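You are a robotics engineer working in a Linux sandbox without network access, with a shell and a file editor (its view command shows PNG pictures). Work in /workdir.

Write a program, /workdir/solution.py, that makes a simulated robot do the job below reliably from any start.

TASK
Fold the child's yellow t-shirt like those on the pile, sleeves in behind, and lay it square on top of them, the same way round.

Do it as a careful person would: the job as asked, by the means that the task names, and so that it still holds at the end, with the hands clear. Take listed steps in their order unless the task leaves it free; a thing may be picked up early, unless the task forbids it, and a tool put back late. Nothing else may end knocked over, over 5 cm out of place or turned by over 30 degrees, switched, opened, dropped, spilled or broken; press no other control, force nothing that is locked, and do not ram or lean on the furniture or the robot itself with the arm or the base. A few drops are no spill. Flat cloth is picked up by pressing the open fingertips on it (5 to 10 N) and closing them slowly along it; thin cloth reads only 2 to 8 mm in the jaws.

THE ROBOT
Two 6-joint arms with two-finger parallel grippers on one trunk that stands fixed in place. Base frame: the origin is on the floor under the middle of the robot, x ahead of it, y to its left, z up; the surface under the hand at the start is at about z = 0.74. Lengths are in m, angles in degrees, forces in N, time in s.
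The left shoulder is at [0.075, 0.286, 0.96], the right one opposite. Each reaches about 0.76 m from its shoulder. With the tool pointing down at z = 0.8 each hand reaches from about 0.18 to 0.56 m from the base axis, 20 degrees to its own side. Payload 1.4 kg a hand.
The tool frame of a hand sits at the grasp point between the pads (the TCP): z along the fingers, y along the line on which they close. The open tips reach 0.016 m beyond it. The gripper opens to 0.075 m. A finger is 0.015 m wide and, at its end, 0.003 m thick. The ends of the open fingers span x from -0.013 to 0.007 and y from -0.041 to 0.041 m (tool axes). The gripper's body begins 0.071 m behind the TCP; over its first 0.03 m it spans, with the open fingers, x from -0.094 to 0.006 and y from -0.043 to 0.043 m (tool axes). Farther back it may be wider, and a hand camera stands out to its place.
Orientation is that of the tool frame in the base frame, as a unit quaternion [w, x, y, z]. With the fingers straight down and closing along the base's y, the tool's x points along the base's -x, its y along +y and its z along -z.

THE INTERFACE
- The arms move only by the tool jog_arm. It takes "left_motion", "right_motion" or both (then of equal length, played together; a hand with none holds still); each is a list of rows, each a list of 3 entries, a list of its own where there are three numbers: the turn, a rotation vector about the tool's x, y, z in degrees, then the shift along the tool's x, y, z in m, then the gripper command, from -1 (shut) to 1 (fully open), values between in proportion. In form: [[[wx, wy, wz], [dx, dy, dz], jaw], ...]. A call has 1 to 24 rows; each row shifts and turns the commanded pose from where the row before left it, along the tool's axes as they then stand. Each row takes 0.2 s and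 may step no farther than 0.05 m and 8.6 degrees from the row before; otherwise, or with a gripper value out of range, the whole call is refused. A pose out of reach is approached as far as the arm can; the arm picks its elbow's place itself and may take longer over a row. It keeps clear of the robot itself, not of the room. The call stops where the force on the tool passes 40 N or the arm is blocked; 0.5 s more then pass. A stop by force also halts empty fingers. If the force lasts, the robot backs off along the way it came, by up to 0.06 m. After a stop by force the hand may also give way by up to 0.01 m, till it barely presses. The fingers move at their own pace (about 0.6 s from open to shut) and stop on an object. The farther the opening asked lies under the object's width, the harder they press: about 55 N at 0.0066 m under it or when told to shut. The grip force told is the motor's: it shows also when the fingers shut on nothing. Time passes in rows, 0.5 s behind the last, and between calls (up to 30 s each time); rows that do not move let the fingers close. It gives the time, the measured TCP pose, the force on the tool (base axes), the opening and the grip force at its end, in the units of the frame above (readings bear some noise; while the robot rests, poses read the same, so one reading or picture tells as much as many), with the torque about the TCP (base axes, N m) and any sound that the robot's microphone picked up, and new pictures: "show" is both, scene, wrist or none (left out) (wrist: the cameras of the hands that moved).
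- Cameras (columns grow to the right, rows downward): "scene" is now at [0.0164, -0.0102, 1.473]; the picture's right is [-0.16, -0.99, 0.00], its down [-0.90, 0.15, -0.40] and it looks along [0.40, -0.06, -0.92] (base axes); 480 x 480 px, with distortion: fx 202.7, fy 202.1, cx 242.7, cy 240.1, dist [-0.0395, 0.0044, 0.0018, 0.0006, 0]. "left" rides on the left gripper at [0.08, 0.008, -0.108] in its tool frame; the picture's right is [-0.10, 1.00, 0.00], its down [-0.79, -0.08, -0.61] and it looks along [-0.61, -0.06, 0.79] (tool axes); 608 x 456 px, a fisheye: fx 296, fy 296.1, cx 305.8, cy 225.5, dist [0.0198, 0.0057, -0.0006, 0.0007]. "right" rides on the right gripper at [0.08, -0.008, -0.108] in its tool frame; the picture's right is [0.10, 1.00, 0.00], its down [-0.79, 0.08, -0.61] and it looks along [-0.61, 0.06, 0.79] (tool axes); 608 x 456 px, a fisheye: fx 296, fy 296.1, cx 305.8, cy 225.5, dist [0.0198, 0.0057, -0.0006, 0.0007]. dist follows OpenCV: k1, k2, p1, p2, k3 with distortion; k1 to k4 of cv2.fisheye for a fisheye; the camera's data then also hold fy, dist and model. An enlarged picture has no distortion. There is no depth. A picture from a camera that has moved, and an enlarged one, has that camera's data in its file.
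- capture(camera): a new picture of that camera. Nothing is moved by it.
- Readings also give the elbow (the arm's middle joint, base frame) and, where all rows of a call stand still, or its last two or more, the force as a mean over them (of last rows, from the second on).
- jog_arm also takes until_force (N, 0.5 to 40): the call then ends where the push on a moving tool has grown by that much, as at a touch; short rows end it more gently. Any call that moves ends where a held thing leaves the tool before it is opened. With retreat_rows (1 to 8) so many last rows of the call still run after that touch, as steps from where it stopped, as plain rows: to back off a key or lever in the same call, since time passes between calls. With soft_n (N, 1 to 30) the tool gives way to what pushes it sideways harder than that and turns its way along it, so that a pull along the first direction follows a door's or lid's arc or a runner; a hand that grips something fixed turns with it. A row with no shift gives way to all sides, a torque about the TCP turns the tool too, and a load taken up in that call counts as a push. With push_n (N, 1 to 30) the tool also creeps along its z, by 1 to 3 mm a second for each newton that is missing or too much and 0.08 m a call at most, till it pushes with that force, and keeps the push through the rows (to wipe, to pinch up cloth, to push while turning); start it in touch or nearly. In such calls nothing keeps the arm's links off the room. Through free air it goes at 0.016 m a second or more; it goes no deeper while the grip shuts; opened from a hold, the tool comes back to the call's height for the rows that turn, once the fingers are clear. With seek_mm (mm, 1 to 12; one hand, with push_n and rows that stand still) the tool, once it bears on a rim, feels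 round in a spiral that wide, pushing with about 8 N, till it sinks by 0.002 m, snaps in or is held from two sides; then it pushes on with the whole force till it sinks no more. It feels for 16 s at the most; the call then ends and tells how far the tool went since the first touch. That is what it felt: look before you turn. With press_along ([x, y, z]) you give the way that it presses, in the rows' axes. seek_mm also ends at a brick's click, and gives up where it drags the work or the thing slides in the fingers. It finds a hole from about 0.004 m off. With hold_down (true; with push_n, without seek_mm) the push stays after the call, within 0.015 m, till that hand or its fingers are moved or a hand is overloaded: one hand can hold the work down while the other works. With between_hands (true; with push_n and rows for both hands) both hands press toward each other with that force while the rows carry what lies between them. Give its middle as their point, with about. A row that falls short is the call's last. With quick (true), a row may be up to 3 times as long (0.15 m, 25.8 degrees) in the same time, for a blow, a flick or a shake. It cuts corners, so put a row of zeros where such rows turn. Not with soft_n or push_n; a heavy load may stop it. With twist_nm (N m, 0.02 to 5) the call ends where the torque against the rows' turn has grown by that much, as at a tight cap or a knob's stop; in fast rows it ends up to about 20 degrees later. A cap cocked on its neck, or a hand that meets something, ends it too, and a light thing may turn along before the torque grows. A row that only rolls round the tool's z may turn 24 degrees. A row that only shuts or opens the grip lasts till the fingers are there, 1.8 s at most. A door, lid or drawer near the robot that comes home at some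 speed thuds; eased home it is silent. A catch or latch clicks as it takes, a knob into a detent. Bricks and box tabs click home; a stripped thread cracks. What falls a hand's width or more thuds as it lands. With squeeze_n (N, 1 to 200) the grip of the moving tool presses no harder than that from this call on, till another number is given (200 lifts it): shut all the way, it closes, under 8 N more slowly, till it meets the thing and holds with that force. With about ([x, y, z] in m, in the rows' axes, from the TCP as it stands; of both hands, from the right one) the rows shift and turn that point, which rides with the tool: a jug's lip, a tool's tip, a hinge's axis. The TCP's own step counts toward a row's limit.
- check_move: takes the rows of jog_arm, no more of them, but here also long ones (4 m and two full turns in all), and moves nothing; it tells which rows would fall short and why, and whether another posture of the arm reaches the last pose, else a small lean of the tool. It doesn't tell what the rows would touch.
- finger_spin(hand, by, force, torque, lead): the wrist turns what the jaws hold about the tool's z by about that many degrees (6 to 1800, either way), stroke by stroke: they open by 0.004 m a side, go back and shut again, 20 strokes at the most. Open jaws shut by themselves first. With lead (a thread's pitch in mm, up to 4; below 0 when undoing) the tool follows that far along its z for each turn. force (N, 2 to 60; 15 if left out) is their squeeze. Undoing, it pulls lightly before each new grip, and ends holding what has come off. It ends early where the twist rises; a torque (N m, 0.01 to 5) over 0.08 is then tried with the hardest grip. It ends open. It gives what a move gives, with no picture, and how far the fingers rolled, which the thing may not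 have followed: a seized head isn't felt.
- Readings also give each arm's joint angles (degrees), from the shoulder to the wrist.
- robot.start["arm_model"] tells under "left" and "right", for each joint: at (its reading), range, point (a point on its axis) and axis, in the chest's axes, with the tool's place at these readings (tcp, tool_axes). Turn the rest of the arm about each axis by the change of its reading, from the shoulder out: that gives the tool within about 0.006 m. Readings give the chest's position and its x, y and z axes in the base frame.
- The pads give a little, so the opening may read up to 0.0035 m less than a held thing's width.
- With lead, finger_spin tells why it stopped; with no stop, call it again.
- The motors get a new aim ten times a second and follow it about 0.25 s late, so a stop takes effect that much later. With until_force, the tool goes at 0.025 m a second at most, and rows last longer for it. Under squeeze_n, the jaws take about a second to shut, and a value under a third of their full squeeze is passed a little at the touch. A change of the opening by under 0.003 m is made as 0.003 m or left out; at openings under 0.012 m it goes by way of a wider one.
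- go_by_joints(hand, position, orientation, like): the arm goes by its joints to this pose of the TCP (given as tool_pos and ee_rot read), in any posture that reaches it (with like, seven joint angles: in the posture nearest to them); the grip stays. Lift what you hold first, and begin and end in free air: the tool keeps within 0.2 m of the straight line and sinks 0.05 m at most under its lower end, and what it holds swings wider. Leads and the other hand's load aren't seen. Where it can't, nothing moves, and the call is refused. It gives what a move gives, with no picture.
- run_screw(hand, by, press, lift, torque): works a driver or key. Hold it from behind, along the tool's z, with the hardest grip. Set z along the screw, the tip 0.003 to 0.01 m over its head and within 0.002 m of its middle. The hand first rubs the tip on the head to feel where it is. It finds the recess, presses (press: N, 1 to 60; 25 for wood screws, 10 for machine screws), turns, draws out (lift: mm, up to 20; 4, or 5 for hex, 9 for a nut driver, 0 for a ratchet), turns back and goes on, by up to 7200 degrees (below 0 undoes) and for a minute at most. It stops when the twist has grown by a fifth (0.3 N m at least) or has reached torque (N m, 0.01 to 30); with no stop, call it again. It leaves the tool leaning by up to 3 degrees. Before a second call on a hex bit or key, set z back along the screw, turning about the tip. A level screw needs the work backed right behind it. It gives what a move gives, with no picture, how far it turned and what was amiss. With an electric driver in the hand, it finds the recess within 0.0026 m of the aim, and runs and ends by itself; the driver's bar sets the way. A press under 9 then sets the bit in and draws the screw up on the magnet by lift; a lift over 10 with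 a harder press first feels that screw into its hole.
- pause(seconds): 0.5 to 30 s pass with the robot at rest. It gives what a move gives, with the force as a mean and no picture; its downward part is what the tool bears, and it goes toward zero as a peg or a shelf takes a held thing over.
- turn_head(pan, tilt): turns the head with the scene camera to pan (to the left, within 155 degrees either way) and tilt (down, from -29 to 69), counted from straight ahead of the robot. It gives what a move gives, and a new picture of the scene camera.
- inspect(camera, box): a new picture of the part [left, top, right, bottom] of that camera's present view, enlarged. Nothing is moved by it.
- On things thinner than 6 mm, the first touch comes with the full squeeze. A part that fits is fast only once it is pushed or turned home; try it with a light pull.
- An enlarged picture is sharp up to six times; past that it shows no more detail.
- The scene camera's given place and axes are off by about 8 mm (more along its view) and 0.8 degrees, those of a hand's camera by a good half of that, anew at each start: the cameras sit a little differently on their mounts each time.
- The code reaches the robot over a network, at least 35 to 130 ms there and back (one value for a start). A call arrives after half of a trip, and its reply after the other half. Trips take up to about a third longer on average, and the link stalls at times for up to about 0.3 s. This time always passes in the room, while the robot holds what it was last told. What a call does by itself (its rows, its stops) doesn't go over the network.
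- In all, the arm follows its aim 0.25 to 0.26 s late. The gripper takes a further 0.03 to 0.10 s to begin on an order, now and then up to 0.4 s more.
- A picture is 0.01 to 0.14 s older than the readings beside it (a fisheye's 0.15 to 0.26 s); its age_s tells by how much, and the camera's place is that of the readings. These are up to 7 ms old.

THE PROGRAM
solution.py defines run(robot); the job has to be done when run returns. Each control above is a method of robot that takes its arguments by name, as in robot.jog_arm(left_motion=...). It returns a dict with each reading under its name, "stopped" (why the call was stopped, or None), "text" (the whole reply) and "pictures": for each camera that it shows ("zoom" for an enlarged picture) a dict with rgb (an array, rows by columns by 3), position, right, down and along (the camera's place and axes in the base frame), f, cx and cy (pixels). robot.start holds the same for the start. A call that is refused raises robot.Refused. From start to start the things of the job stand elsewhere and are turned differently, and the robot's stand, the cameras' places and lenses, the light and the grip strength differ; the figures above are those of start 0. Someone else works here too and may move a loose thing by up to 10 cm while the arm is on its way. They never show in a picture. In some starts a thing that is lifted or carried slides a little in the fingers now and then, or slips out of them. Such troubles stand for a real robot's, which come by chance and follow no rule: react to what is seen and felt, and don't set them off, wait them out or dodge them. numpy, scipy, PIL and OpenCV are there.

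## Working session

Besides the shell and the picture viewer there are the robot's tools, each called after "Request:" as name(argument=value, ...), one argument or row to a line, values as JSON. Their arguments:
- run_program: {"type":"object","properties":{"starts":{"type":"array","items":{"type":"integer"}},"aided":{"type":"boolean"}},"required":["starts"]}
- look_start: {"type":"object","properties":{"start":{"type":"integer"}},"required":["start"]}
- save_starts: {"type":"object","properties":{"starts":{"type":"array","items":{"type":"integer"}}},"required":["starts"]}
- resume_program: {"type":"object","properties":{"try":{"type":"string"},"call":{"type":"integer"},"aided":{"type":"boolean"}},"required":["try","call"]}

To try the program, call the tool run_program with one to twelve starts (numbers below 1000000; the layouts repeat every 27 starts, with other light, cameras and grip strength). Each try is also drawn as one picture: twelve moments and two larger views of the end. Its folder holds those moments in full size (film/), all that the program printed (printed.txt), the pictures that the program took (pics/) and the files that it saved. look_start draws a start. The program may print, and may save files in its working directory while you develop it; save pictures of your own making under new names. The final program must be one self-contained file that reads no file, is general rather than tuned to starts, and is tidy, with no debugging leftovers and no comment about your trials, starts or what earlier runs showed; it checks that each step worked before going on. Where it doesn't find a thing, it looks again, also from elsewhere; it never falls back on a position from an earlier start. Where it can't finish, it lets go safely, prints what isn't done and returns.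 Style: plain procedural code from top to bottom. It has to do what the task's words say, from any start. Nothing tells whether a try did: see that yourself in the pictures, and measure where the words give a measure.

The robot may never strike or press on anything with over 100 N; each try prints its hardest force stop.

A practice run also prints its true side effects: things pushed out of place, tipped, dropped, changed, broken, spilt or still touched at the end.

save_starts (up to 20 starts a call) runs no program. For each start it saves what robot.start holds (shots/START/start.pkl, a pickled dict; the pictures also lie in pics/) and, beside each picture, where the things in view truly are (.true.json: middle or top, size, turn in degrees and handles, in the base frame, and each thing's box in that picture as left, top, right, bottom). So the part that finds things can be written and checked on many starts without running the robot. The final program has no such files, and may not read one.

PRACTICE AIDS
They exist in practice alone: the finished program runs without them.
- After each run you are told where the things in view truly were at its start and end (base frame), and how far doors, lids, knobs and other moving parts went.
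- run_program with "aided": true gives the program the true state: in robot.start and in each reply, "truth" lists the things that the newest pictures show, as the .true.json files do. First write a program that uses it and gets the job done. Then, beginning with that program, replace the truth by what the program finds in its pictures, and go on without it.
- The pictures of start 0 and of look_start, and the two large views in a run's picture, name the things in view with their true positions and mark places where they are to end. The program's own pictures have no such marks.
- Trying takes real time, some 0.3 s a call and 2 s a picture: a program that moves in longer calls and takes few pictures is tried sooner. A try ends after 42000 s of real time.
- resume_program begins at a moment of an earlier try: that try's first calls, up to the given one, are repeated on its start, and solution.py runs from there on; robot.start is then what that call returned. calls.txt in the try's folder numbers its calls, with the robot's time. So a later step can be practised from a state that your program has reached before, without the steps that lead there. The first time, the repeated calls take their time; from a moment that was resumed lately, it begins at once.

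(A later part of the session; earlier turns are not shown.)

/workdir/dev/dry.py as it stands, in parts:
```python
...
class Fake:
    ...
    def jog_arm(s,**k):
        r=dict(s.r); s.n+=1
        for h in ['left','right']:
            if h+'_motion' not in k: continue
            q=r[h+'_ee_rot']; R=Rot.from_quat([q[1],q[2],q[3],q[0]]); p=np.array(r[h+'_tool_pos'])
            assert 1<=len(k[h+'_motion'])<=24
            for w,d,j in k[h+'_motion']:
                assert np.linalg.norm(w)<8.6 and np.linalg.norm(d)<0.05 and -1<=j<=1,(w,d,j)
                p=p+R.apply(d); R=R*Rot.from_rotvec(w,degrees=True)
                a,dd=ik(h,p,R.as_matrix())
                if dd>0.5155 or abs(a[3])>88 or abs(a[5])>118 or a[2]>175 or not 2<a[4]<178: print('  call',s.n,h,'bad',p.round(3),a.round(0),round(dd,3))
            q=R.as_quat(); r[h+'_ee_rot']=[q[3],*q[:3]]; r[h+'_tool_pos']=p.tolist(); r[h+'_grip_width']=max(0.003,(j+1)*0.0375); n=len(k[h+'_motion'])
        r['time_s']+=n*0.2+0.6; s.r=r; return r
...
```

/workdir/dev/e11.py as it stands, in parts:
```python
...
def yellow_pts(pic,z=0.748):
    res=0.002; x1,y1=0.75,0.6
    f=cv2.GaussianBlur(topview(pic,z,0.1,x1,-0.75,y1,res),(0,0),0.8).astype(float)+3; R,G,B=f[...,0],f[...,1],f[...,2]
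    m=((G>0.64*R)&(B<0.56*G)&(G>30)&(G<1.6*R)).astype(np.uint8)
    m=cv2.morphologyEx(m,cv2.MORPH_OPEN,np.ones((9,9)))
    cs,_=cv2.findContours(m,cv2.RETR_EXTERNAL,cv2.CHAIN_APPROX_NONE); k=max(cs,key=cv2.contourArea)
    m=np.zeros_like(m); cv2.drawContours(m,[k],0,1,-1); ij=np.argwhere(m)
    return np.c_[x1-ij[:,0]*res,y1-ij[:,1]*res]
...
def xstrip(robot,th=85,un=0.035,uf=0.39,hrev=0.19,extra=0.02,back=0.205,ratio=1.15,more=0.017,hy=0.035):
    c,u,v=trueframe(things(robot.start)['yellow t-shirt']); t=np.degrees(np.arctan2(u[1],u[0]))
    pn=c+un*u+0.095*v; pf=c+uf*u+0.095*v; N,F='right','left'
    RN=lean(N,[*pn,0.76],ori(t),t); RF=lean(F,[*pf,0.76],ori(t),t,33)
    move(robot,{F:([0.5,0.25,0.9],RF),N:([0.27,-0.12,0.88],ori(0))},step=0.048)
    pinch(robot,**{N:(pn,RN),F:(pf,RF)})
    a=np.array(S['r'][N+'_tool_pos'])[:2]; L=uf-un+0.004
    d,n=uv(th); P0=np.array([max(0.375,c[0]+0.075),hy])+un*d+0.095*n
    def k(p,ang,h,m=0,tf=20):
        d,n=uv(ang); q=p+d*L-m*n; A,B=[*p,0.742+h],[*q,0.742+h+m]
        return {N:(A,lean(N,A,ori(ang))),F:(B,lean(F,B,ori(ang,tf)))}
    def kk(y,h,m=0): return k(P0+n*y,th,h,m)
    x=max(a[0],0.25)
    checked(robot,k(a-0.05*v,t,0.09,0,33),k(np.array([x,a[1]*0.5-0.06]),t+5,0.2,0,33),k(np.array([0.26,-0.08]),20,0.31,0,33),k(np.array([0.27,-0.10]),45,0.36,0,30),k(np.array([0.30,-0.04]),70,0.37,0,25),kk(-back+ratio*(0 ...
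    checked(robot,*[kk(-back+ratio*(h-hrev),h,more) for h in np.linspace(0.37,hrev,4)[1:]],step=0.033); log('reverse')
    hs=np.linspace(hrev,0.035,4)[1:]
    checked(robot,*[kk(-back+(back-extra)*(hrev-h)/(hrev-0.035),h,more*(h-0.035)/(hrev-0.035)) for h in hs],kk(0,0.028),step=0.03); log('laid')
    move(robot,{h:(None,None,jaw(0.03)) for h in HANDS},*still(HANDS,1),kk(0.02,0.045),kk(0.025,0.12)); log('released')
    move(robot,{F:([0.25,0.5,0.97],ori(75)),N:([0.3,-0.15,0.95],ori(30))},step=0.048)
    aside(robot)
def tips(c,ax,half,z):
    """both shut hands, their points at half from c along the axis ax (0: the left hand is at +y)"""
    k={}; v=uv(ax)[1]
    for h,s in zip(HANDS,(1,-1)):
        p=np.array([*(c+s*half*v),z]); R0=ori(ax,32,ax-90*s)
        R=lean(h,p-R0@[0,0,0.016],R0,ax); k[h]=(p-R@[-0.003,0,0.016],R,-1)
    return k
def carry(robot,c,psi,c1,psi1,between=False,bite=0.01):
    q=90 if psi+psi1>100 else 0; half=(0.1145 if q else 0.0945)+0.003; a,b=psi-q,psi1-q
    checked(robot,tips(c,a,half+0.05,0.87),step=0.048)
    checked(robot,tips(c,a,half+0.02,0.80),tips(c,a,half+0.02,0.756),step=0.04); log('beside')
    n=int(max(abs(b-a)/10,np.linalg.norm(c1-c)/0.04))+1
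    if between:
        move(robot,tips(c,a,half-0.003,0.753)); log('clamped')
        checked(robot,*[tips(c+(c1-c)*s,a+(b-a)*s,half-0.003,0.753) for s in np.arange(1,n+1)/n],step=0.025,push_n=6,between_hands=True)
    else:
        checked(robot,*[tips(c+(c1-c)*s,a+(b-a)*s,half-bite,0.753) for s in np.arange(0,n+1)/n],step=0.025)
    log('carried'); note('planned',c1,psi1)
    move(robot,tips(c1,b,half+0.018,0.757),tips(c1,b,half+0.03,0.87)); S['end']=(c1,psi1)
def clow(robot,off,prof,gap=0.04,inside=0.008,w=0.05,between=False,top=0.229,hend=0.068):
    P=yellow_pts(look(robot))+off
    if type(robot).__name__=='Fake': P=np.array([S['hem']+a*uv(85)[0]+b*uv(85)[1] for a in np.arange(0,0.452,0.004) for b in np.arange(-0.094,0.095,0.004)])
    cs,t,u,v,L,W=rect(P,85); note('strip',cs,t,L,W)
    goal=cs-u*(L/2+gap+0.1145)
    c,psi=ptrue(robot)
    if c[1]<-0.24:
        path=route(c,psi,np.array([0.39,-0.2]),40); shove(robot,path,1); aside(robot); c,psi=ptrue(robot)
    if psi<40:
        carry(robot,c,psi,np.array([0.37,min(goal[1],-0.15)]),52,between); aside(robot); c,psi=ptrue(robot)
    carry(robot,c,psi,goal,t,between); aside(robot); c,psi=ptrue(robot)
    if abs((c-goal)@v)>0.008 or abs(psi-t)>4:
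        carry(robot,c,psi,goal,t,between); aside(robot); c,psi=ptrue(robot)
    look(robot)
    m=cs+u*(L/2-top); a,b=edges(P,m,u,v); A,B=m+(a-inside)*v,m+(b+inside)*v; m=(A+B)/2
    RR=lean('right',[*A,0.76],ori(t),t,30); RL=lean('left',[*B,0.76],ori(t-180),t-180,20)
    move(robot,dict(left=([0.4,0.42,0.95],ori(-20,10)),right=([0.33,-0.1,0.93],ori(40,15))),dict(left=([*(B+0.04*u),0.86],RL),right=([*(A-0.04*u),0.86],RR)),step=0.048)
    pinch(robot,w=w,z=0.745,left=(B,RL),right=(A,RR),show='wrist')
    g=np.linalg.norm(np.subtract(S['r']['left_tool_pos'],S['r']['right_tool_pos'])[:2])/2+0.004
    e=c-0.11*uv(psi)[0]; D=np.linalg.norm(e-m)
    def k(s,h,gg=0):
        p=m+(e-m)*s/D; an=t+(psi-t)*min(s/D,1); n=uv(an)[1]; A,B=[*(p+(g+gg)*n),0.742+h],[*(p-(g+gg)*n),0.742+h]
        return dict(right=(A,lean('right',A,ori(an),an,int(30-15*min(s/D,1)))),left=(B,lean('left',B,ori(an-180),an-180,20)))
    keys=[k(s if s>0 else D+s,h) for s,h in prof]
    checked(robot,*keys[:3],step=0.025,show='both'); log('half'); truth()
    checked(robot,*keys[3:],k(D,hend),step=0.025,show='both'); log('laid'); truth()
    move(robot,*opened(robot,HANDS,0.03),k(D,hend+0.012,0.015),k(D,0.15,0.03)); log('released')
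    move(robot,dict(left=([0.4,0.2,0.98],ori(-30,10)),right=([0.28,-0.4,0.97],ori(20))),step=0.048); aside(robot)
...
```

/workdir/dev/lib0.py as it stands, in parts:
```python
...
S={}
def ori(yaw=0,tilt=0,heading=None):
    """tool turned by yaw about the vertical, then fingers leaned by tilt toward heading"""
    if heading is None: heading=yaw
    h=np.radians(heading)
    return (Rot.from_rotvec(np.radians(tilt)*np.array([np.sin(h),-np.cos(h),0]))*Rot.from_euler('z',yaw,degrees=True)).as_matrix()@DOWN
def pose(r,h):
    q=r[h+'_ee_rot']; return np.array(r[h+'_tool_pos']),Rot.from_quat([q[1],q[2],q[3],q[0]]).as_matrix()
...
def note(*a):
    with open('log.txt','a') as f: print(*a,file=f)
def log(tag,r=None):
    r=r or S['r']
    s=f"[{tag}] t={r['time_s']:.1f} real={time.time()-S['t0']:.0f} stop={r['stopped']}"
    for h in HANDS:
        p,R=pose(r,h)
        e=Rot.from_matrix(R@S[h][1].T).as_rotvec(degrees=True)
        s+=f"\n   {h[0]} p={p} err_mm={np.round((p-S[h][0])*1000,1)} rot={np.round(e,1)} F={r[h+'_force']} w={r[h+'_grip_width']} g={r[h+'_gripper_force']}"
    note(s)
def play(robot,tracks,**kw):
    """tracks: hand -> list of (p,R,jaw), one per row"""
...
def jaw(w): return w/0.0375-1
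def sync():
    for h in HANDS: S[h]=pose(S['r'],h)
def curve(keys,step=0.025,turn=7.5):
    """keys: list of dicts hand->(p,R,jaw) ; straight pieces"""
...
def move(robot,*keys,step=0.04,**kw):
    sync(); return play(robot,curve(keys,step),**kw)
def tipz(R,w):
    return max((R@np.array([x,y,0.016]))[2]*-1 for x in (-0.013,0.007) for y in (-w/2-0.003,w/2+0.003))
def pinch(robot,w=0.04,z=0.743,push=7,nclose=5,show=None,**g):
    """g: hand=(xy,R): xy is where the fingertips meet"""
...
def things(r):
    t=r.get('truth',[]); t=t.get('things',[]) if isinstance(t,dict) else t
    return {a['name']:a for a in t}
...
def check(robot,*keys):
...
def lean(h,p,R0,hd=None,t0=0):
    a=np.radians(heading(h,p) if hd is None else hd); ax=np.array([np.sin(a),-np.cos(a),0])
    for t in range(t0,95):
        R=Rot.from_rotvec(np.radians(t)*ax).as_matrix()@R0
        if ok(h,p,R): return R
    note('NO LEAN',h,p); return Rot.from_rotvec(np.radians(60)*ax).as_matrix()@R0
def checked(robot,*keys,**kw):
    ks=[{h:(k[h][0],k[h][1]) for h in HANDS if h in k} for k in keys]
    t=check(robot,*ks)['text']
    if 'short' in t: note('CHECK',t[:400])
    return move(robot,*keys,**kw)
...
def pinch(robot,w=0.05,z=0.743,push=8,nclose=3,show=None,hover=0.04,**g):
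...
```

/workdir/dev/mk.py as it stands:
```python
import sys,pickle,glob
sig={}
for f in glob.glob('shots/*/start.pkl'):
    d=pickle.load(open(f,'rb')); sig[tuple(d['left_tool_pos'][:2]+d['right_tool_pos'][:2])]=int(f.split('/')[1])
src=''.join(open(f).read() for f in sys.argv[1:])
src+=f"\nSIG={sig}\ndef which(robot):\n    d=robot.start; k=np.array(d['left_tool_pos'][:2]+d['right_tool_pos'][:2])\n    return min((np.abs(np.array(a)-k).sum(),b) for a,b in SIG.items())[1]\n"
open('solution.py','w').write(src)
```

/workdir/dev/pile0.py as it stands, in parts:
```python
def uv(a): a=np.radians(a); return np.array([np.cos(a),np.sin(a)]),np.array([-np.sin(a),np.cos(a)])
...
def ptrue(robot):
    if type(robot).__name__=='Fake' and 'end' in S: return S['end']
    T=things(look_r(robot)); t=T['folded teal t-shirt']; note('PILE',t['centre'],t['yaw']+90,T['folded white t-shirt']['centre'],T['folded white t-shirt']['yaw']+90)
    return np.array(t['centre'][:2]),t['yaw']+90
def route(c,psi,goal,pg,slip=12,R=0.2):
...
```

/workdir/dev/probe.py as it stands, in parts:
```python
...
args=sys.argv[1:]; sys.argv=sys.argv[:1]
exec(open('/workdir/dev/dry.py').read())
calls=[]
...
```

View /tmp/a.png

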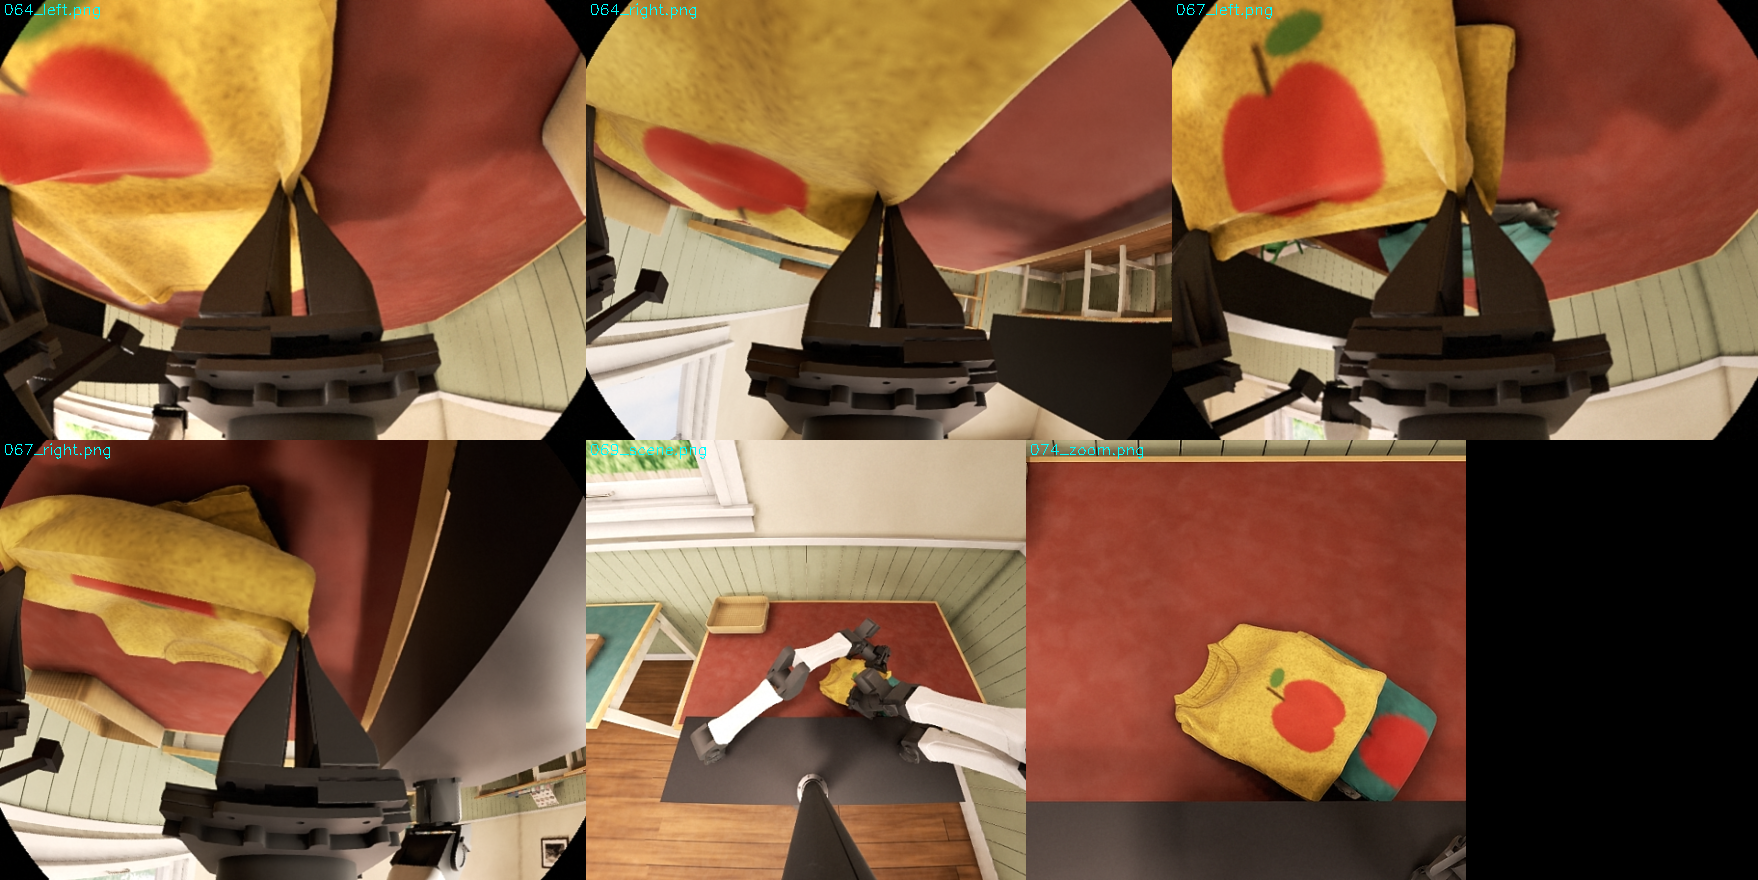

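```bash
cd /workdir; python3 - <<'E'
import re
s=open('dev/e11.py').read()
s=s.replace("type(robot).__name__=='Fake'","type(robot).__name__ in('Fake','Rec')")
s=s.replace("m=cv2.morphologyEx(m,cv2.MORPH_OPEN,np.ones((9,9)))","m=m&cv2.dilate(cv2.morphologyEx(m,cv2.MORPH_OPEN,np.ones((13,13))),np.ones((17,17)))")
a=s.index('def carry'); b=s.index('def clow')
s=s[:a]+'''def pinch(robot,w=0.05,z=0.743,push=8,nclose=3,show=None,hover=0.04,vertical=False,**g):
    def at(h,dz):
        xy,R=g[h]; t=R@np.array([-0.003,0,0.016])
        return ([xy[0]-t[0],xy[1]-t[1],z+tipz(R,w)+dz],R,jaw(w))
    checked(robot,{h:at(h,hover) for h in g},step=0.048)
    move(robot,{h:at(h,0.004) for h in g}); log('above')
    sync()
    js=[jaw(w)]*4+list(np.linspace(jaw(w),-1,nclose+1)[1:])
    kw={'show':show} if show else {}
    d=sum(-g[h][1][2] for h in g); kw['press_along']=(d/np.linalg.norm(d)).tolist()
    r=play(robot,{h:[(*S[h],j) for j in js] for h in g},push_n=push,**kw); log('pinched')
    for h in g: S[h+'j']=-1
def onward(robot,*keys,step=0.025,**kw):
    for h in keys[0]:
        p,R=pose(S['r'],h); S[h]=(np.array([*S[h][0][:2],p[2]]),S[h][1])
    return play(robot,curve(keys,step),**kw)
def shove(robot,path,side,z=0.767):
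    def k(c,psi,back,z):
        p=c-side*uv(psi)[1]*(0.0945+0.011+back); P=[*p,z]
        return dict(right=(P,lean('right',P,ori(psi-90*side,-8)),1))
    c,psi=path[0]
    move(robot,dict(right=([0.35,-0.45,0.93],ori(-50*side,10))),step=0.048)
    checked(robot,k(c,psi,0.045,0.85),k(c,psi,0.045,z+0.02),k(c,psi,0.025,z+0.012),step=0.045); log('beside')
    move(robot,k(c,psi,0.01,z+0.003),k(c,psi,0,z+0.002)); log('touch')
    for i in range(0,len(path)-1,8):
        part=path[i:i+9]; move(robot,*[k(c,psi,0,z) for c,psi in part[2:-1:2]+part[-1:]],step=0.025); log('pushed')
    note('planned',path[-1]); c,psi=S['end']=path[-1]
    move(robot,k(c,psi,0.025,0.775),k(c,psi,0.03,0.88))
def carry(robot,c,psi,c1,psi1,between=False,bite=0.01,z=0.753):
    q=90 if psi+psi1>100 else 0; half=(0.1145 if q else 0.0945)+0.003; a,b=psi-q,psi1-q
    checked(robot,tips(c,a,half+0.05,0.87),step=0.048)
    checked(robot,tips(c,a,half+0.035,0.80),tips(c,a,half+0.03,z+0.015),tips(c,a,half+0.015,z+0.008),step=0.04); log('beside')
    n=int(max(abs(b-a)/10,np.linalg.norm(c1-c)/0.035))+1
    if between: bite=0.002
    keys=[tips(c+(c1-c)*s,a+(b-a)*s,half-bite,z) for s in np.arange(0,n+1)/n]
    t=check(robot,*keys)['text']
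    if 'short' in t: note('CHECK',t[:400])
    move(robot,keys[0]); log('clamped')
    if between: onward(robot,*keys[1:],push_n=6,between_hands=True); log('carried')
    else:
        for i in range(1,n+1,3): onward(robot,*keys[i:i+3]); log('carried')
    note('planned',c1,psi1)
    move(robot,tips(c1,b,half+0.018,z+0.006),tips(c1,b,half+0.03,0.87)); S['end']=(c1,psi1)
def truth(r=None):
    for n,t in things(r or S['r']).items():
        if 'shirt' in n: note('   TRUTH',n,{k:v for k,v in t.items() if k in('centre','own_corners','neck','yaw','top_z')})
'''+s[b:]
s=s.replace("if c[1]<-0.24:\n        path=route(c,psi,np.array([0.39,-0.2]),40)","if c[1]<-0.28:\n        path=route(c,psi,np.array([0.42,-0.23]),10)")
s=s.replace("if psi<40:\n        carry(robot,c,psi,np.array([0.37,min(goal[1],-0.15)]),52,between)","if psi<45:\n        carry(robot,c,psi,np.array([0.385,min(goal[1],-0.15)]),55,between)")
s=s.replace("RR=lean('right',[*A,0.76],ori(t),t,30); RL=lean('left',[*B,0.76],ori(t-180),t-180,20)","RR=lean('right',[*A,0.76],ori(t),t,28); RL=lean('left',[*B,0.76],ori(t-180),t-180,28)")
s=s.replace("top=0.229","top=0.222").replace("e=c-0.11*uv(psi)[0]","e=c-0.10*uv(psi)[0]")
open('dev/e11.py','w').write(s)
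s=open('dev/pile0.py').read().replace("type(robot).__name__=='Fake'","type(robot).__name__ in('Fake','Rec')"); open('dev/pile0.py','w').write(s)
s=open('dev/dry.py').read().replace("not 2<a[4]<178: print(","not 2<a[4]<178: s.bad=getattr(s,'bad',0)+1; s.bad<6 and print("); open('dev/dry.py','w').write(s)
E
python3 dev/mk.py dev/lib0.py dev/rest.py dev/pile0.py dev/e11.py; python3 dev/dry.py 0 1 3 4 5 6 8 9 12 14 21 24 2>&1 | tail -40; python3 dev/probe.py 0 3 9 2>&1 | tail -8; grep -c CALLS solution.py
```

```text
0 time 93.0 []
1 time 90.6 []
3 time 92.0 []
4 time 92.2 []
5 time 88.8 []
6 time 92.0 []
8 time 91.6 []
9 time 89.8 []
12 time 93.8 []
14 time 88.6 []
21 time 93.0 []
24 time 92.4 []
3
```

Request:
run_program(
  starts=[0],
  aided=true,
)

```text
start 0: the program ran to its end; ended at 9 s after 128 calls; force stops 0; side effects: none; picture: runs/018_start0/film.png
truly, at the start (base frame, m): yellow t-shirt middle [0.4, -0.06, 0.742], its own corners (two of the hem, then the upper outer ends) [[0.169, 0.107, 0.742], [0.168, -0.226, 0.742], [0.514, -0.313, 0.743], [0.515, 0.192, 0.743]], the middle of its top edge [0.603, -0.06, 0.742], 100% lying open
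truly, at the end (base frame, m): yellow t-shirt middle [0.4, -0.06, 0.742], its own corners (two of the hem, then the upper outer ends) [[0.169, 0.107, 0.742], [0.168, -0.226, 0.742], [0.514, -0.313, 0.743], [0.515, 0.192, 0.743]], the middle of its top edge [0.603, -0.06, 0.742], 100% lying open
```

```bash
cd /workdir; cat runs/018*/log.txt | cut -c1-420 | head -50
```

```text
0 39 checked/clow 4 right hand would fall short: row 1 (row 1: the arm would meet the other arm; short by 0.219 m and 50.0 degrees; no clear posture reaches the last pose from here; it does with the tool turned by [-2.0, -28.0, -11.0] degrees about the base axes) 
      [([0.4806, 0.2014, 0.81], [0.2999, 0.2172, 0.81]), ([0.4727, 0.1117, 0.827], [0.2921, 0.1275, 0.827]), ([0.4644, 0.0169, 0.827], [0.2838, 0.0327, 0.827]), ([0.4624, -0.0068, 0.827], [0.2817, 0.009, 0.827])]
3 46 checked/pinch 2 left hand would fall short: row 2 (row 2: the arm would meet the other arm; short by 0.01 m and 0.0 degrees; another posture of the arm reaches the last pose) 
      [([0.607, 0.1133, 0.82], [0.2841, 0.0366, 0.8152]), ([0.6337, 0.0791, 0.8001], [0.2876, 0.0758, 0.799])]
3 82 checked/clow 4 right hand would fall short: row 1 (row 1: the arm would meet the other arm; short by 0.218 m and 52.0 degrees; no clear posture reaches the last pose from here; it does with the tool turned by [-2.0, -28.0, -11.0] degrees about the base axes) 
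      [([0.4793, 0.1865, 0.83], [0.2986, 0.2023, 0.83]), ([0.4725, 0.1086, 0.852], [0.2918, 0.1244, 0.852]), ([0.4644, 0.0163, 0.852], [0.2837, 0.0321, 0.852]), ([0.4624, -0.0068, 0.852], [0.2817, 0.009, 0.852])]
9 123 checked/clow 4 right hand would fall short: row 1 (row 1: the arm would meet the other arm; short by 0.202 m and 49.0 degrees; no clear posture reaches the last pose from here; it does with the tool turned by [-2.0, -28.0, -11.0] degrees about the base axes) 
      [([0.4872, 0.1858, 0.83], [0.2907, 0.203, 0.83]), ([0.4804, 0.1079, 0.852], [0.2839, 0.1251, 0.852]), ([0.4723, 0.0156, 0.852], [0.2758, 0.0328, 0.852]), ([0.4703, -0.0075, 0.852], [0.2738, 0.0097, 0.852])]
9 124 checked/clow 3 left hand would fall short: row 1 (row 1: the arm would meet the other arm; short by 0.132 m and 44.0 degrees; no clear posture reaches the last pose from here; it does with the tool turned by [-11.0, -5.0, 9.0] degrees about the base axes) 
      [([0.4619, -0.1035, 0.852], [0.2654, -0.0863, 0.852]), ([0.4552, -0.1798, 0.8295], [0.2587, -0.1626, 0.8295]), ([0.4511, -0.2271, 0.81], [0.2546, -0.2099, 0.81])]
bad 5 of 128
```

```bash
cd /workdir; python3 - <<'E'
s=open('dev/e11.py').read()
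s=s.replace("RN=lean(N,[*pn,0.76],ori(t),t); RF=lean(F,[*pf,0.76],ori(t),t,33)","toe=12 if pn[1]>0.05 else 0\n    RN=lean(N,[*pn,0.76],ori(t-toe),t-toe); RF=lean(F,[*pf,0.76],ori(t-toe),t-toe,33)")
s=s.replace("d=sum(-g[h][1][2] for h in g); kw['press_along']=(d/np.linalg.norm(d)).tolist()","d=sum(-g[h][1][2] for h in g)\n    if vertical: kw['press_along']=(d/np.linalg.norm(d)).tolist()")
s=s.replace("pinch(robot,w=w,z=0.745,left=(B,RL),right=(A,RR),show='wrist')","pinch(robot,w=w,z=0.745,left=(B,RL),right=(A,RR),show='wrist',vertical=True)")
open('dev/e11.py','w').write(s)
E
python3 dev/mk.py dev/lib0.py dev/rest.py dev/pile0.py dev/e11.py; python3 dev/dry.py 0 1 3 4 5 6 8 9 12 14 21 24 2>&1 | tail -14
```

```text
0 time 93.0 []
1 time 90.8 []
3 time 92.2 []
4 time 92.4 []
5 time 89.0 []
6 time 92.2 []
8 time 91.8 []
9 time 90.0 []
12 time 94.2 []
14 time 88.8 []
21 time 93.2 []
24 time 92.6 []
```

Request:
run_program(
  starts=[0,1,3,4,5,6,8,9,12,14,21,24],
  aided=true,
)

```text
start 0: the program crashed; ended at 73 s after 52 calls; force stops 0; side effects: tee pile was pushed out of place; picture: runs/019_start0/film.png
truly, at the start (base frame, m): yellow t-shirt middle [0.4, -0.06, 0.742], its own corners (two of the hem, then the upper outer ends) [[0.169, 0.107, 0.742], [0.168, -0.226, 0.742], [0.514, -0.313, 0.743], [0.515, 0.192, 0.743]], the middle of its top edge [0.603, -0.06, 0.742], 100% lying open
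truly, at the end (base frame, m): yellow t-shirt middle [0.388, 0.291, 0.747], its own corners (two of the hem, then the upper outer ends) [[0.309, 0.065, 0.742], [0.402, 0.077, 0.741], [0.384, 0.398, 0.741], [0.402, 0.402, 0.757]], the middle of its top edge [0.39, 0.485, 0.742], 60% lying open
Traceback (most recent call last):
  File "solution.py", line 399, in run
    xstrip(robot); clow(robot,off,**V[n])
                   ~~~~^^^^^^^^^^^^^^^^^^
  File "solution.py", line 371, in clow
    carry(robot,c,psi,goal,t,between); aside(robot); c,psi=ptrue(robot)
                                                           ~~~~~^^^^^^^
  File "solution.py", line 249, in ptrue
    T=things(look_r(robot)); t=T['folded teal t-shirt']; note('PILE',t['centre'],t['yaw']+90,T['folded white t-shirt']['centre'],T['folded white t-shirt']['yaw']+90)
                               ~^^^^^^^^^^^^^^^^^^^^^^^
KeyError: 'folded teal t-shirt'

start 1: the program crashed; ended at 61 s after 39 calls; force stops 0; side effects: tee pile was pushed out of place; picture: runs/019_start1/film.png
truly, at the start (base frame, m): yellow t-shirt middle [0.452, 0.035, 0.742], its own corners (two of the hem, then the upper outer ends) [[0.225, 0.208, 0.742], [0.216, -0.125, 0.742], [0.559, -0.22, 0.743], [0.574, 0.284, 0.743]], the middle of its top edge [0.655, 0.029, 0.742], 100% lying open; folded teal t-shirt middle [0.369, -0.398, 0.771], turned -93.0 degrees; folded white t-shirt middle [0.379, -0.398, 0.75], turned -96.0 degrees
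truly, at the end (base frame, m): yellow t-shirt middle [0.39, 0.292, 0.749], its own corners (two of the hem, then the upper outer ends) [[0.354, 0.06, 0.742], [0.363, 0.126, 0.742], [0.469, 0.375, 0.741], [0.423, 0.385, 0.752]], the middle of its top edge [0.398, 0.479, 0.742], 53% lying open
Traceback (most recent call last):
  File "solution.py", line 399, in run
    xstrip(robot); clow(robot,off,**V[n])
                   ~~~~^^^^^^^^^^^^^^^^^^
  File "solution.py", line 370, in clow
    carry(robot,c,psi,np.array([0.385,min(goal[1],-0.15)]),55,between); aside(robot); c,psi=ptrue(robot)
                                                                                            ~~~~~^^^^^^^
  File "solution.py", line 249, in ptrue
    T=things(look_r(robot)); t=T['folded teal t-shirt']; note('PILE',t['centre'],t['yaw']+90,T['folded white t-shirt']['centre'],T['folded white t-shirt']['yaw']+90)
                               ~^^^^^^^^^^^^^^^^^^^^^^^
KeyError: 'folded teal t-shirt'

start 3: the program crashed; ended at 61 s after 41 calls; force stops 0; side effects: tee pile was pushed out of place; picture: runs/019_start3/film.png
truly, at the start (base frame, m): yellow t-shirt middle [0.488, -0.017, 0.742], its own corners (two of the hem, then the upper outer ends) [[0.255, 0.147, 0.742], [0.258, -0.186, 0.742], [0.605, -0.268, 0.743], [0.6, 0.237, 0.743]], the middle of its top edge [0.691, -0.015, 0.742], 100% lying open; folded teal t-shirt middle [0.354, -0.462, 0.771], turned -87.0 degrees; folded white t-shirt middle [0.365, -0.457, 0.75], turned -90.0 degrees
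truly, at the end (base frame, m): yellow t-shirt middle [0.36, 0.26, 0.746], its own corners (two of the hem, then the upper outer ends) [[0.309, 0.042, 0.742], [0.44, 0.031, 0.742], [0.341, 0.355, 0.741], [0.354, 0.374, 0.743]], the middle of its top edge [0.36, 0.458, 0.742], 63% lying open; folded teal t-shirt middle [0.381, -0.162, 0.771], turned -45.0 degrees
Traceback (most recent call last):
  File "solution.py", line 399, in run
    xstrip(robot); clow(robot,off,**V[n])
                   ~~~~^^^^^^^^^^^^^^^^^^
  File "solution.py", line 370, in clow
    carry(robot,c,psi,np.array([0.385,min(goal[1],-0.15)]),55,between); aside(robot); c,psi=ptrue(robot)
                                                                                            ~~~~~^^^^^^^
  File "solution.py", line 249, in ptrue
    T=things(look_r(robot)); t=T['folded teal t-shirt']; note('PILE',t['centre'],t['yaw']+90,T['folded white t-shirt']['centre'],T['folded white t-shirt']['yaw']+90)
                                                                                             ~^^^^^^^^^^^^^^^^^^^^^^^^
KeyError: 'folded white t-shirt'

start 4: the program crashed; ended at 60 s after 41 calls; force stops 0; side effects: tee pile was pushed out of place; picture: runs/019_start4/film.png
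truly, at the start (base frame, m): yellow t-shirt middle [0.421, -0.012, 0.742], its own corners (two of the hem, then the upper outer ends) [[0.193, 0.16, 0.742], [0.186, -0.173, 0.742], [0.53, -0.267, 0.743], [0.541, 0.237, 0.743]], the middle of its top edge [0.624, -0.017, 0.742], 100% lying open; folded teal t-shirt middle [0.422, -0.437, 0.771], turned -105.0 degrees; folded white t-shirt middle [0.432, -0.436, 0.75], turned -108.0 degrees
truly, at the end (base frame, m): yellow t-shirt middle [0.377, 0.266, 0.746], its own corners (two of the hem, then the upper outer ends) [[0.261, 0.047, 0.742], [0.417, 0.039, 0.742], [0.358, 0.373, 0.741], [0.394, 0.358, 0.745]], the middle of its top edge [0.394, 0.467, 0.742], 63% lying open
Traceback (most recent call last):
  File "solution.py", line 399, in run
    xstrip(robot); clow(robot,off,**V[n])
                   ~~~~^^^^^^^^^^^^^^^^^^
  File "solution.py", line 370, in clow
    carry(robot,c,psi,np.array([0.385,min(goal[1],-0.15)]),55,between); aside(robot); c,psi=ptrue(robot)
                                                                                            ~~~~~^^^^^^^
  File "solution.py", line 249, in ptrue
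    T=things(look_r(robot)); t=T['folded teal t-shirt']; note('PILE',t['centre'],t['yaw']+90,T['folded white t-shirt']['centre'],T['folded white t-shirt']['yaw']+90)
                               ~^^^^^^^^^^^^^^^^^^^^^^^
KeyError: 'folded teal t-shirt'

start 5: the program crashed; ended at 55 s after 39 calls; force stops 0; side effects: tee pile was pushed out of place; picture: runs/019_start5/film.png
truly, at the start (base frame, m): yellow t-shirt middle [0.438, -0.013, 0.742], its own corners (two of the hem, then the upper outer ends) [[0.196, 0.137, 0.742], [0.219, -0.195, 0.742], [0.57, -0.256, 0.743], [0.535, 0.247, 0.743]], the middle of its top edge [0.64, 0.002, 0.742], 100% lying open; folded teal t-shirt middle [0.441, -0.393, 0.771], turned -65.0 degrees; folded white t-shirt middle [0.448, -0.387, 0.75], turned -68.0 degrees
truly, at the end (base frame, m): yellow t-shirt middle [0.387, 0.281, 0.746], its own corners (two of the hem, then the upper outer ends) [[0.313, 0.047, 0.751], [0.401, 0.066, 0.741], [0.389, 0.414, 0.742], [0.417, 0.38, 0.746]], the middle of its top edge [0.388, 0.479, 0.742], 59% lying open
Traceback (most recent call last):
  File "solution.py", line 399, in run
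    xstrip(robot); clow(robot,off,**V[n])
                   ~~~~^^^^^^^^^^^^^^^^^^
  File "solution.py", line 370, in clow
    carry(robot,c,psi,np.array([0.385,min(goal[1],-0.15)]),55,between); aside(robot); c,psi=ptrue(robot)
                                                                                            ~~~~~^^^^^^^
  File "solution.py", line 249, in ptrue
    T=things(look_r(robot)); t=T['folded teal t-shirt']; note('PILE',t['centre'],t['yaw']+90,T['folded white t-shirt']['centre'],T['folded white t-shirt']['yaw']+90)
                               ~^^^^^^^^^^^^^^^^^^^^^^^
KeyError: 'folded teal t-shirt'

start 6: the program crashed; ended at 62 s after 41 calls; force stops 0; side effects: tee pile was pushed out of place; picture: runs/019_start6/film.png
truly, at the start (base frame, m): yellow t-shirt middle [0.461, -0.007, 0.742], its own corners (two of the hem, then the upper outer ends) [[0.226, 0.154, 0.742], [0.234, -0.179, 0.742], [0.582, -0.256, 0.743], [0.57, 0.248, 0.743]], the middle of its top edge [0.664, -0.002, 0.742], 100% lying open; folded teal t-shirt middle [0.361, -0.462, 0.771], turned -101.0 degrees; folded white t-shirt middle [0.371, -0.463, 0.75], turned -104.0 degrees
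truly, at the end (base frame, m): yellow t-shirt middle [0.371, 0.275, 0.747], its own corners (two of the hem, then the upper outer ends) [[0.295, 0.053, 0.742], [0.404, 0.043, 0.742], [0.448, 0.382, 0.741], [0.4, 0.382, 0.757]], the middle of its top edge [0.396, 0.473, 0.742], 55% lying open; folded teal t-shirt middle [0.382, -0.157, 0.771], turned -43.0 degrees
Traceback (most recent call last):
  File "solution.py", line 399, in run
    xstrip(robot); clow(robot,off,**V[n])
                   ~~~~^^^^^^^^^^^^^^^^^^
  File "solution.py", line 370, in clow
    carry(robot,c,psi,np.array([0.385,min(goal[1],-0.15)]),55,between); aside(robot); c,psi=ptrue(robot)
                                                                                            ~~~~~^^^^^^^
  File "solution.py", line 249, in ptrue
    T=things(look_r(robot)); t=T['folded teal t-shirt']; note('PILE',t['centre'],t['yaw']+90,T['folded white t-shirt']['centre'],T['folded white t-shirt']['yaw']+90)
                                                                                             ~^^^^^^^^^^^^^^^^^^^^^^^^
KeyError: 'folded white t-shirt'

start 8: the program crashed; ended at 65 s after 42 calls; force stops 0; side effects: tee pile was pushed out of place; picture: runs/019_start8/film.png
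truly, at the start (base frame, m): yellow t-shirt middle [0.451, 0.041, 0.742], its own corners (two of the hem, then the upper outer ends) [[0.21, 0.192, 0.742], [0.231, -0.14, 0.742], [0.582, -0.204, 0.743], [0.55, 0.3, 0.743]], the middle of its top edge [0.654, 0.053, 0.742], 100% lying open; folded teal t-shirt middle [0.35, -0.418, 0.771], turned -79.0 degrees; folded white t-shirt middle [0.361, -0.406, 0.75], turned -82.0 degrees
truly, at the end (base frame, m): yellow t-shirt middle [0.381, 0.262, 0.749], its own corners (two of the hem, then the upper outer ends) [[0.308, 0.042, 0.742], [0.409, 0.035, 0.742], [0.349, 0.367, 0.741], [0.408, 0.343, 0.752]], the middle of its top edge [0.41, 0.455, 0.742], 54% lying open
Traceback (most recent call last):
  File "solution.py", line 399, in run
    xstrip(robot); clow(robot,off,**V[n])
                   ~~~~^^^^^^^^^^^^^^^^^^
  File "solution.py", line 370, in clow
    carry(robot,c,psi,np.array([0.385,min(goal[1],-0.15)]),55,between); aside(robot); c,psi=ptrue(robot)
                                                                                            ~~~~~^^^^^^^
  File "solution.py", line 249, in ptrue
    T=things(look_r(robot)); t=T['folded teal t-shirt']; note('PILE',t['centre'],t['yaw']+90,T['folded white t-shirt']['centre'],T['folded white t-shirt']['yaw']+90)
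                               ~^^^^^^^^^^^^^^^^^^^^^^^
KeyError: 'folded teal t-shirt'

start 9: the program crashed; ended at 63 s after 40 calls; force stops 0; side effects: tee pile was pushed out of place; picture: runs/019_start9/film.png
truly, at the start (base frame, m): yellow t-shirt middle [0.429, 0.023, 0.742], its own corners (two of the hem, then the upper outer ends) [[0.193, 0.184, 0.742], [0.202, -0.149, 0.742], [0.55, -0.226, 0.743], [0.537, 0.279, 0.743]], the middle of its top edge [0.632, 0.029, 0.742], 100% lying open; folded teal t-shirt middle [0.392, -0.407, 0.771], turned -94.0 degrees; folded white t-shirt middle [0.402, -0.408, 0.75], turned -97.0 degrees
truly, at the end (base frame, m): yellow t-shirt middle [0.382, 0.265, 0.746], its own corners (two of the hem, then the upper outer ends) [[0.32, 0.036, 0.742], [0.408, 0.037, 0.741], [0.364, 0.382, 0.741], [0.411, 0.372, 0.747]], the middle of its top edge [0.391, 0.462, 0.742], 58% lying open; folded teal t-shirt middle [0.375, -0.156, 0.771], turned -38.0 degrees
Traceback (most recent call last):
  File "solution.py", line 399, in run
    xstrip(robot); clow(robot,off,**V[n])
                   ~~~~^^^^^^^^^^^^^^^^^^
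  File "solution.py", line 370, in clow
    carry(robot,c,psi,np.array([0.385,min(goal[1],-0.15)]),55,between); aside(robot); c,psi=ptrue(robot)
                                                                                            ~~~~~^^^^^^^
  File "solution.py", line 249, in ptrue
    T=things(look_r(robot)); t=T['folded teal t-shirt']; note('PILE',t['centre'],t['yaw']+90,T['folded white t-shirt']['centre'],T['folded white t-shirt']['yaw']+90)
                                                                                             ~^^^^^^^^^^^^^^^^^^^^^^^^
KeyError: 'folded white t-shirt'

start 12: the program crashed; ended at 69 s after 42 calls; force stops 0; side effects: tee pile was pushed out of place; picture: runs/019_start12/film.png
truly, at the start (base frame, m): yellow t-shirt middle [0.419, -0.058, 0.742], its own corners (two of the hem, then the upper outer ends) [[0.202, 0.127, 0.742], [0.175, -0.204, 0.742], [0.513, -0.318, 0.743], [0.554, 0.185, 0.743]], the middle of its top edge [0.621, -0.074, 0.742], 100% lying open; folded teal t-shirt middle [0.321, -0.515, 0.771], turned -104.0 degrees; folded white t-shirt middle [0.331, -0.515, 0.75], turned -106.0 degrees
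truly, at the end (base frame, m): yellow t-shirt middle [0.395, 0.272, 0.748], its own corners (two of the hem, then the upper outer ends) [[0.362, 0.051, 0.742], [0.372, 0.097, 0.742], [0.4, 0.344, 0.741], [0.422, 0.37, 0.745]], the middle of its top edge [0.39, 0.467, 0.742], 57% lying open; folded teal t-shirt middle [0.386, -0.162, 0.771], turned -40.0 degrees
Traceback (most recent call last):
  File "solution.py", line 399, in run
    xstrip(robot); clow(robot,off,**V[n])
                   ~~~~^^^^^^^^^^^^^^^^^^
  File "solution.py", line 370, in clow
    carry(robot,c,psi,np.array([0.385,min(goal[1],-0.15)]),55,between); aside(robot); c,psi=ptrue(robot)
                                                                                            ~~~~~^^^^^^^
  File "solution.py", line 249, in ptrue
    T=things(look_r(robot)); t=T['folded teal t-shirt']; note('PILE',t['centre'],t['yaw']+90,T['folded white t-shirt']['centre'],T['folded white t-shirt']['yaw']+90)
                                                                                             ~^^^^^^^^^^^^^^^^^^^^^^^^
KeyError: 'folded white t-shirt'

start 14: the program crashed; ended at 59 s after 38 calls; force stops 0; side effects: tee pile was pushed out of place; picture: runs/019_start14/film.png
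truly, at the start (base frame, m): yellow t-shirt middle [0.443, 0.071, 0.742], its own corners (two of the hem, then the upper outer ends) [[0.217, 0.244, 0.742], [0.207, -0.089, 0.742], [0.55, -0.185, 0.743], [0.564, 0.32, 0.743]], the middle of its top edge [0.646, 0.065, 0.742], 100% lying open; folded teal t-shirt middle [0.434, -0.3, 0.771], turned -87.0 degrees; folded white t-shirt middle [0.445, -0.294, 0.75], turned -90.0 degrees
truly, at the end (base frame, m): yellow t-shirt middle [0.377, 0.273, 0.748], its own corners (two of the hem, then the upper outer ends) [[0.294, 0.044, 0.742], [0.389, 0.057, 0.742], [0.449, 0.397, 0.741], [0.416, 0.37, 0.753]], the middle of its top edge [0.395, 0.466, 0.744], 54% lying open
Traceback (most recent call last):
  File "solution.py", line 399, in run
    xstrip(robot); clow(robot,off,**V[n])
                   ~~~~^^^^^^^^^^^^^^^^^^
  File "solution.py", line 370, in clow
    carry(robot,c,psi,np.array([0.385,min(goal[1],-0.15)]),55,between); aside(robot); c,psi=ptrue(robot)
                                                                                            ~~~~~^^^^^^^
  File "solution.py", line 249, in ptrue
    T=things(look_r(robot)); t=T['folded teal t-shirt']; note('PILE',t['centre'],t['yaw']+90,T['folded white t-shirt']['centre'],T['folded white t-shirt']['yaw']+90)
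                               ~^^^^^^^^^^^^^^^^^^^^^^^
KeyError: 'folded teal t-shirt'

start 21: the program crashed; ended at 61 s after 42 calls; force stops 0; side effects: tee pile was pushed out of place; picture: runs/019_start21/film.png
truly, at the start (base frame, m): yellow t-shirt middle [0.421, -0.022, 0.742], its own corners (two of the hem, then the upper outer ends) [[0.18, 0.13, 0.742], [0.201, -0.202, 0.742], [0.551, -0.266, 0.743], [0.52, 0.237, 0.743]], the middle of its top edge [0.624, -0.009, 0.742], 100% lying open; folded teal t-shirt middle [0.333, -0.381, 0.771], turned -83.0 degrees; folded white t-shirt middle [0.345, -0.372, 0.75], turned -86.0 degrees
truly, at the end (base frame, m): yellow t-shirt middle [0.382, 0.269, 0.748], its own corners (two of the hem, then the upper outer ends) [[0.348, 0.044, 0.742], [0.361, 0.085, 0.742], [0.389, 0.343, 0.741], [0.408, 0.353, 0.745]], the middle of its top edge [0.381, 0.469, 0.743], 58% lying open
Traceback (most recent call last):
  File "solution.py", line 399, in run
    xstrip(robot); clow(robot,off,**V[n])
                   ~~~~^^^^^^^^^^^^^^^^^^
  File "solution.py", line 370, in clow
    carry(robot,c,psi,np.array([0.385,min(goal[1],-0.15)]),55,between); aside(robot); c,psi=ptrue(robot)
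                                                                                            ~~~~~^^^^^^^
  File "solution.py", line 249, in ptrue
    T=things(look_r(robot)); t=T['folded teal t-shirt']; note('PILE',t['centre'],t['yaw']+90,T['folded white t-shirt']['centre'],T['folded white t-shirt']['yaw']+90)
                               ~^^^^^^^^^^^^^^^^^^^^^^^
KeyError: 'folded teal t-shirt'

start 24: the program crashed; ended at 60 s after 41 calls; force stops 0; side effects: tee pile was pushed out of place; picture: runs/019_start24/film.png
truly, at the start (base frame, m): yellow t-shirt middle [0.409, -0.022, 0.742], its own corners (two of the hem, then the upper outer ends) [[0.174, 0.139, 0.742], [0.182, -0.193, 0.742], [0.53, -0.271, 0.743], [0.518, 0.233, 0.743]], the middle of its top edge [0.612, -0.017, 0.742], 100% lying open; folded teal t-shirt middle [0.411, -0.443, 0.771], turned -114.0 degrees; folded white t-shirt middle [0.42, -0.438, 0.75], turned -116.0 degrees
truly, at the end (base frame, m): yellow t-shirt middle [0.386, 0.275, 0.746], its own corners (two of the hem, then the upper outer ends) [[0.311, 0.041, 0.742], [0.405, 0.05, 0.741], [0.359, 0.397, 0.741], [0.443, 0.365, 0.746]], the middle of its top edge [0.394, 0.475, 0.742], 57% lying open
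Traceback (most recent call last):
  File "solution.py", line 399, in run
    xstrip(robot); clow(robot,off,**V[n])
                   ~~~~^^^^^^^^^^^^^^^^^^
  File "solution.py", line 370, in clow
    carry(robot,c,psi,np.array([0.385,min(goal[1],-0.15)]),55,between); aside(robot); c,psi=ptrue(robot)
                                                                                            ~~~~~^^^^^^^
  File "solution.py", line 249, in ptrue
    T=things(look_r(robot)); t=T['folded teal t-shirt']; note('PILE',t['centre'],t['yaw']+90,T['folded white t-shirt']['centre'],T['folded white t-shirt']['yaw']+90)
                               ~^^^^^^^^^^^^^^^^^^^^^^^
KeyError: 'folded teal t-shirt'
```

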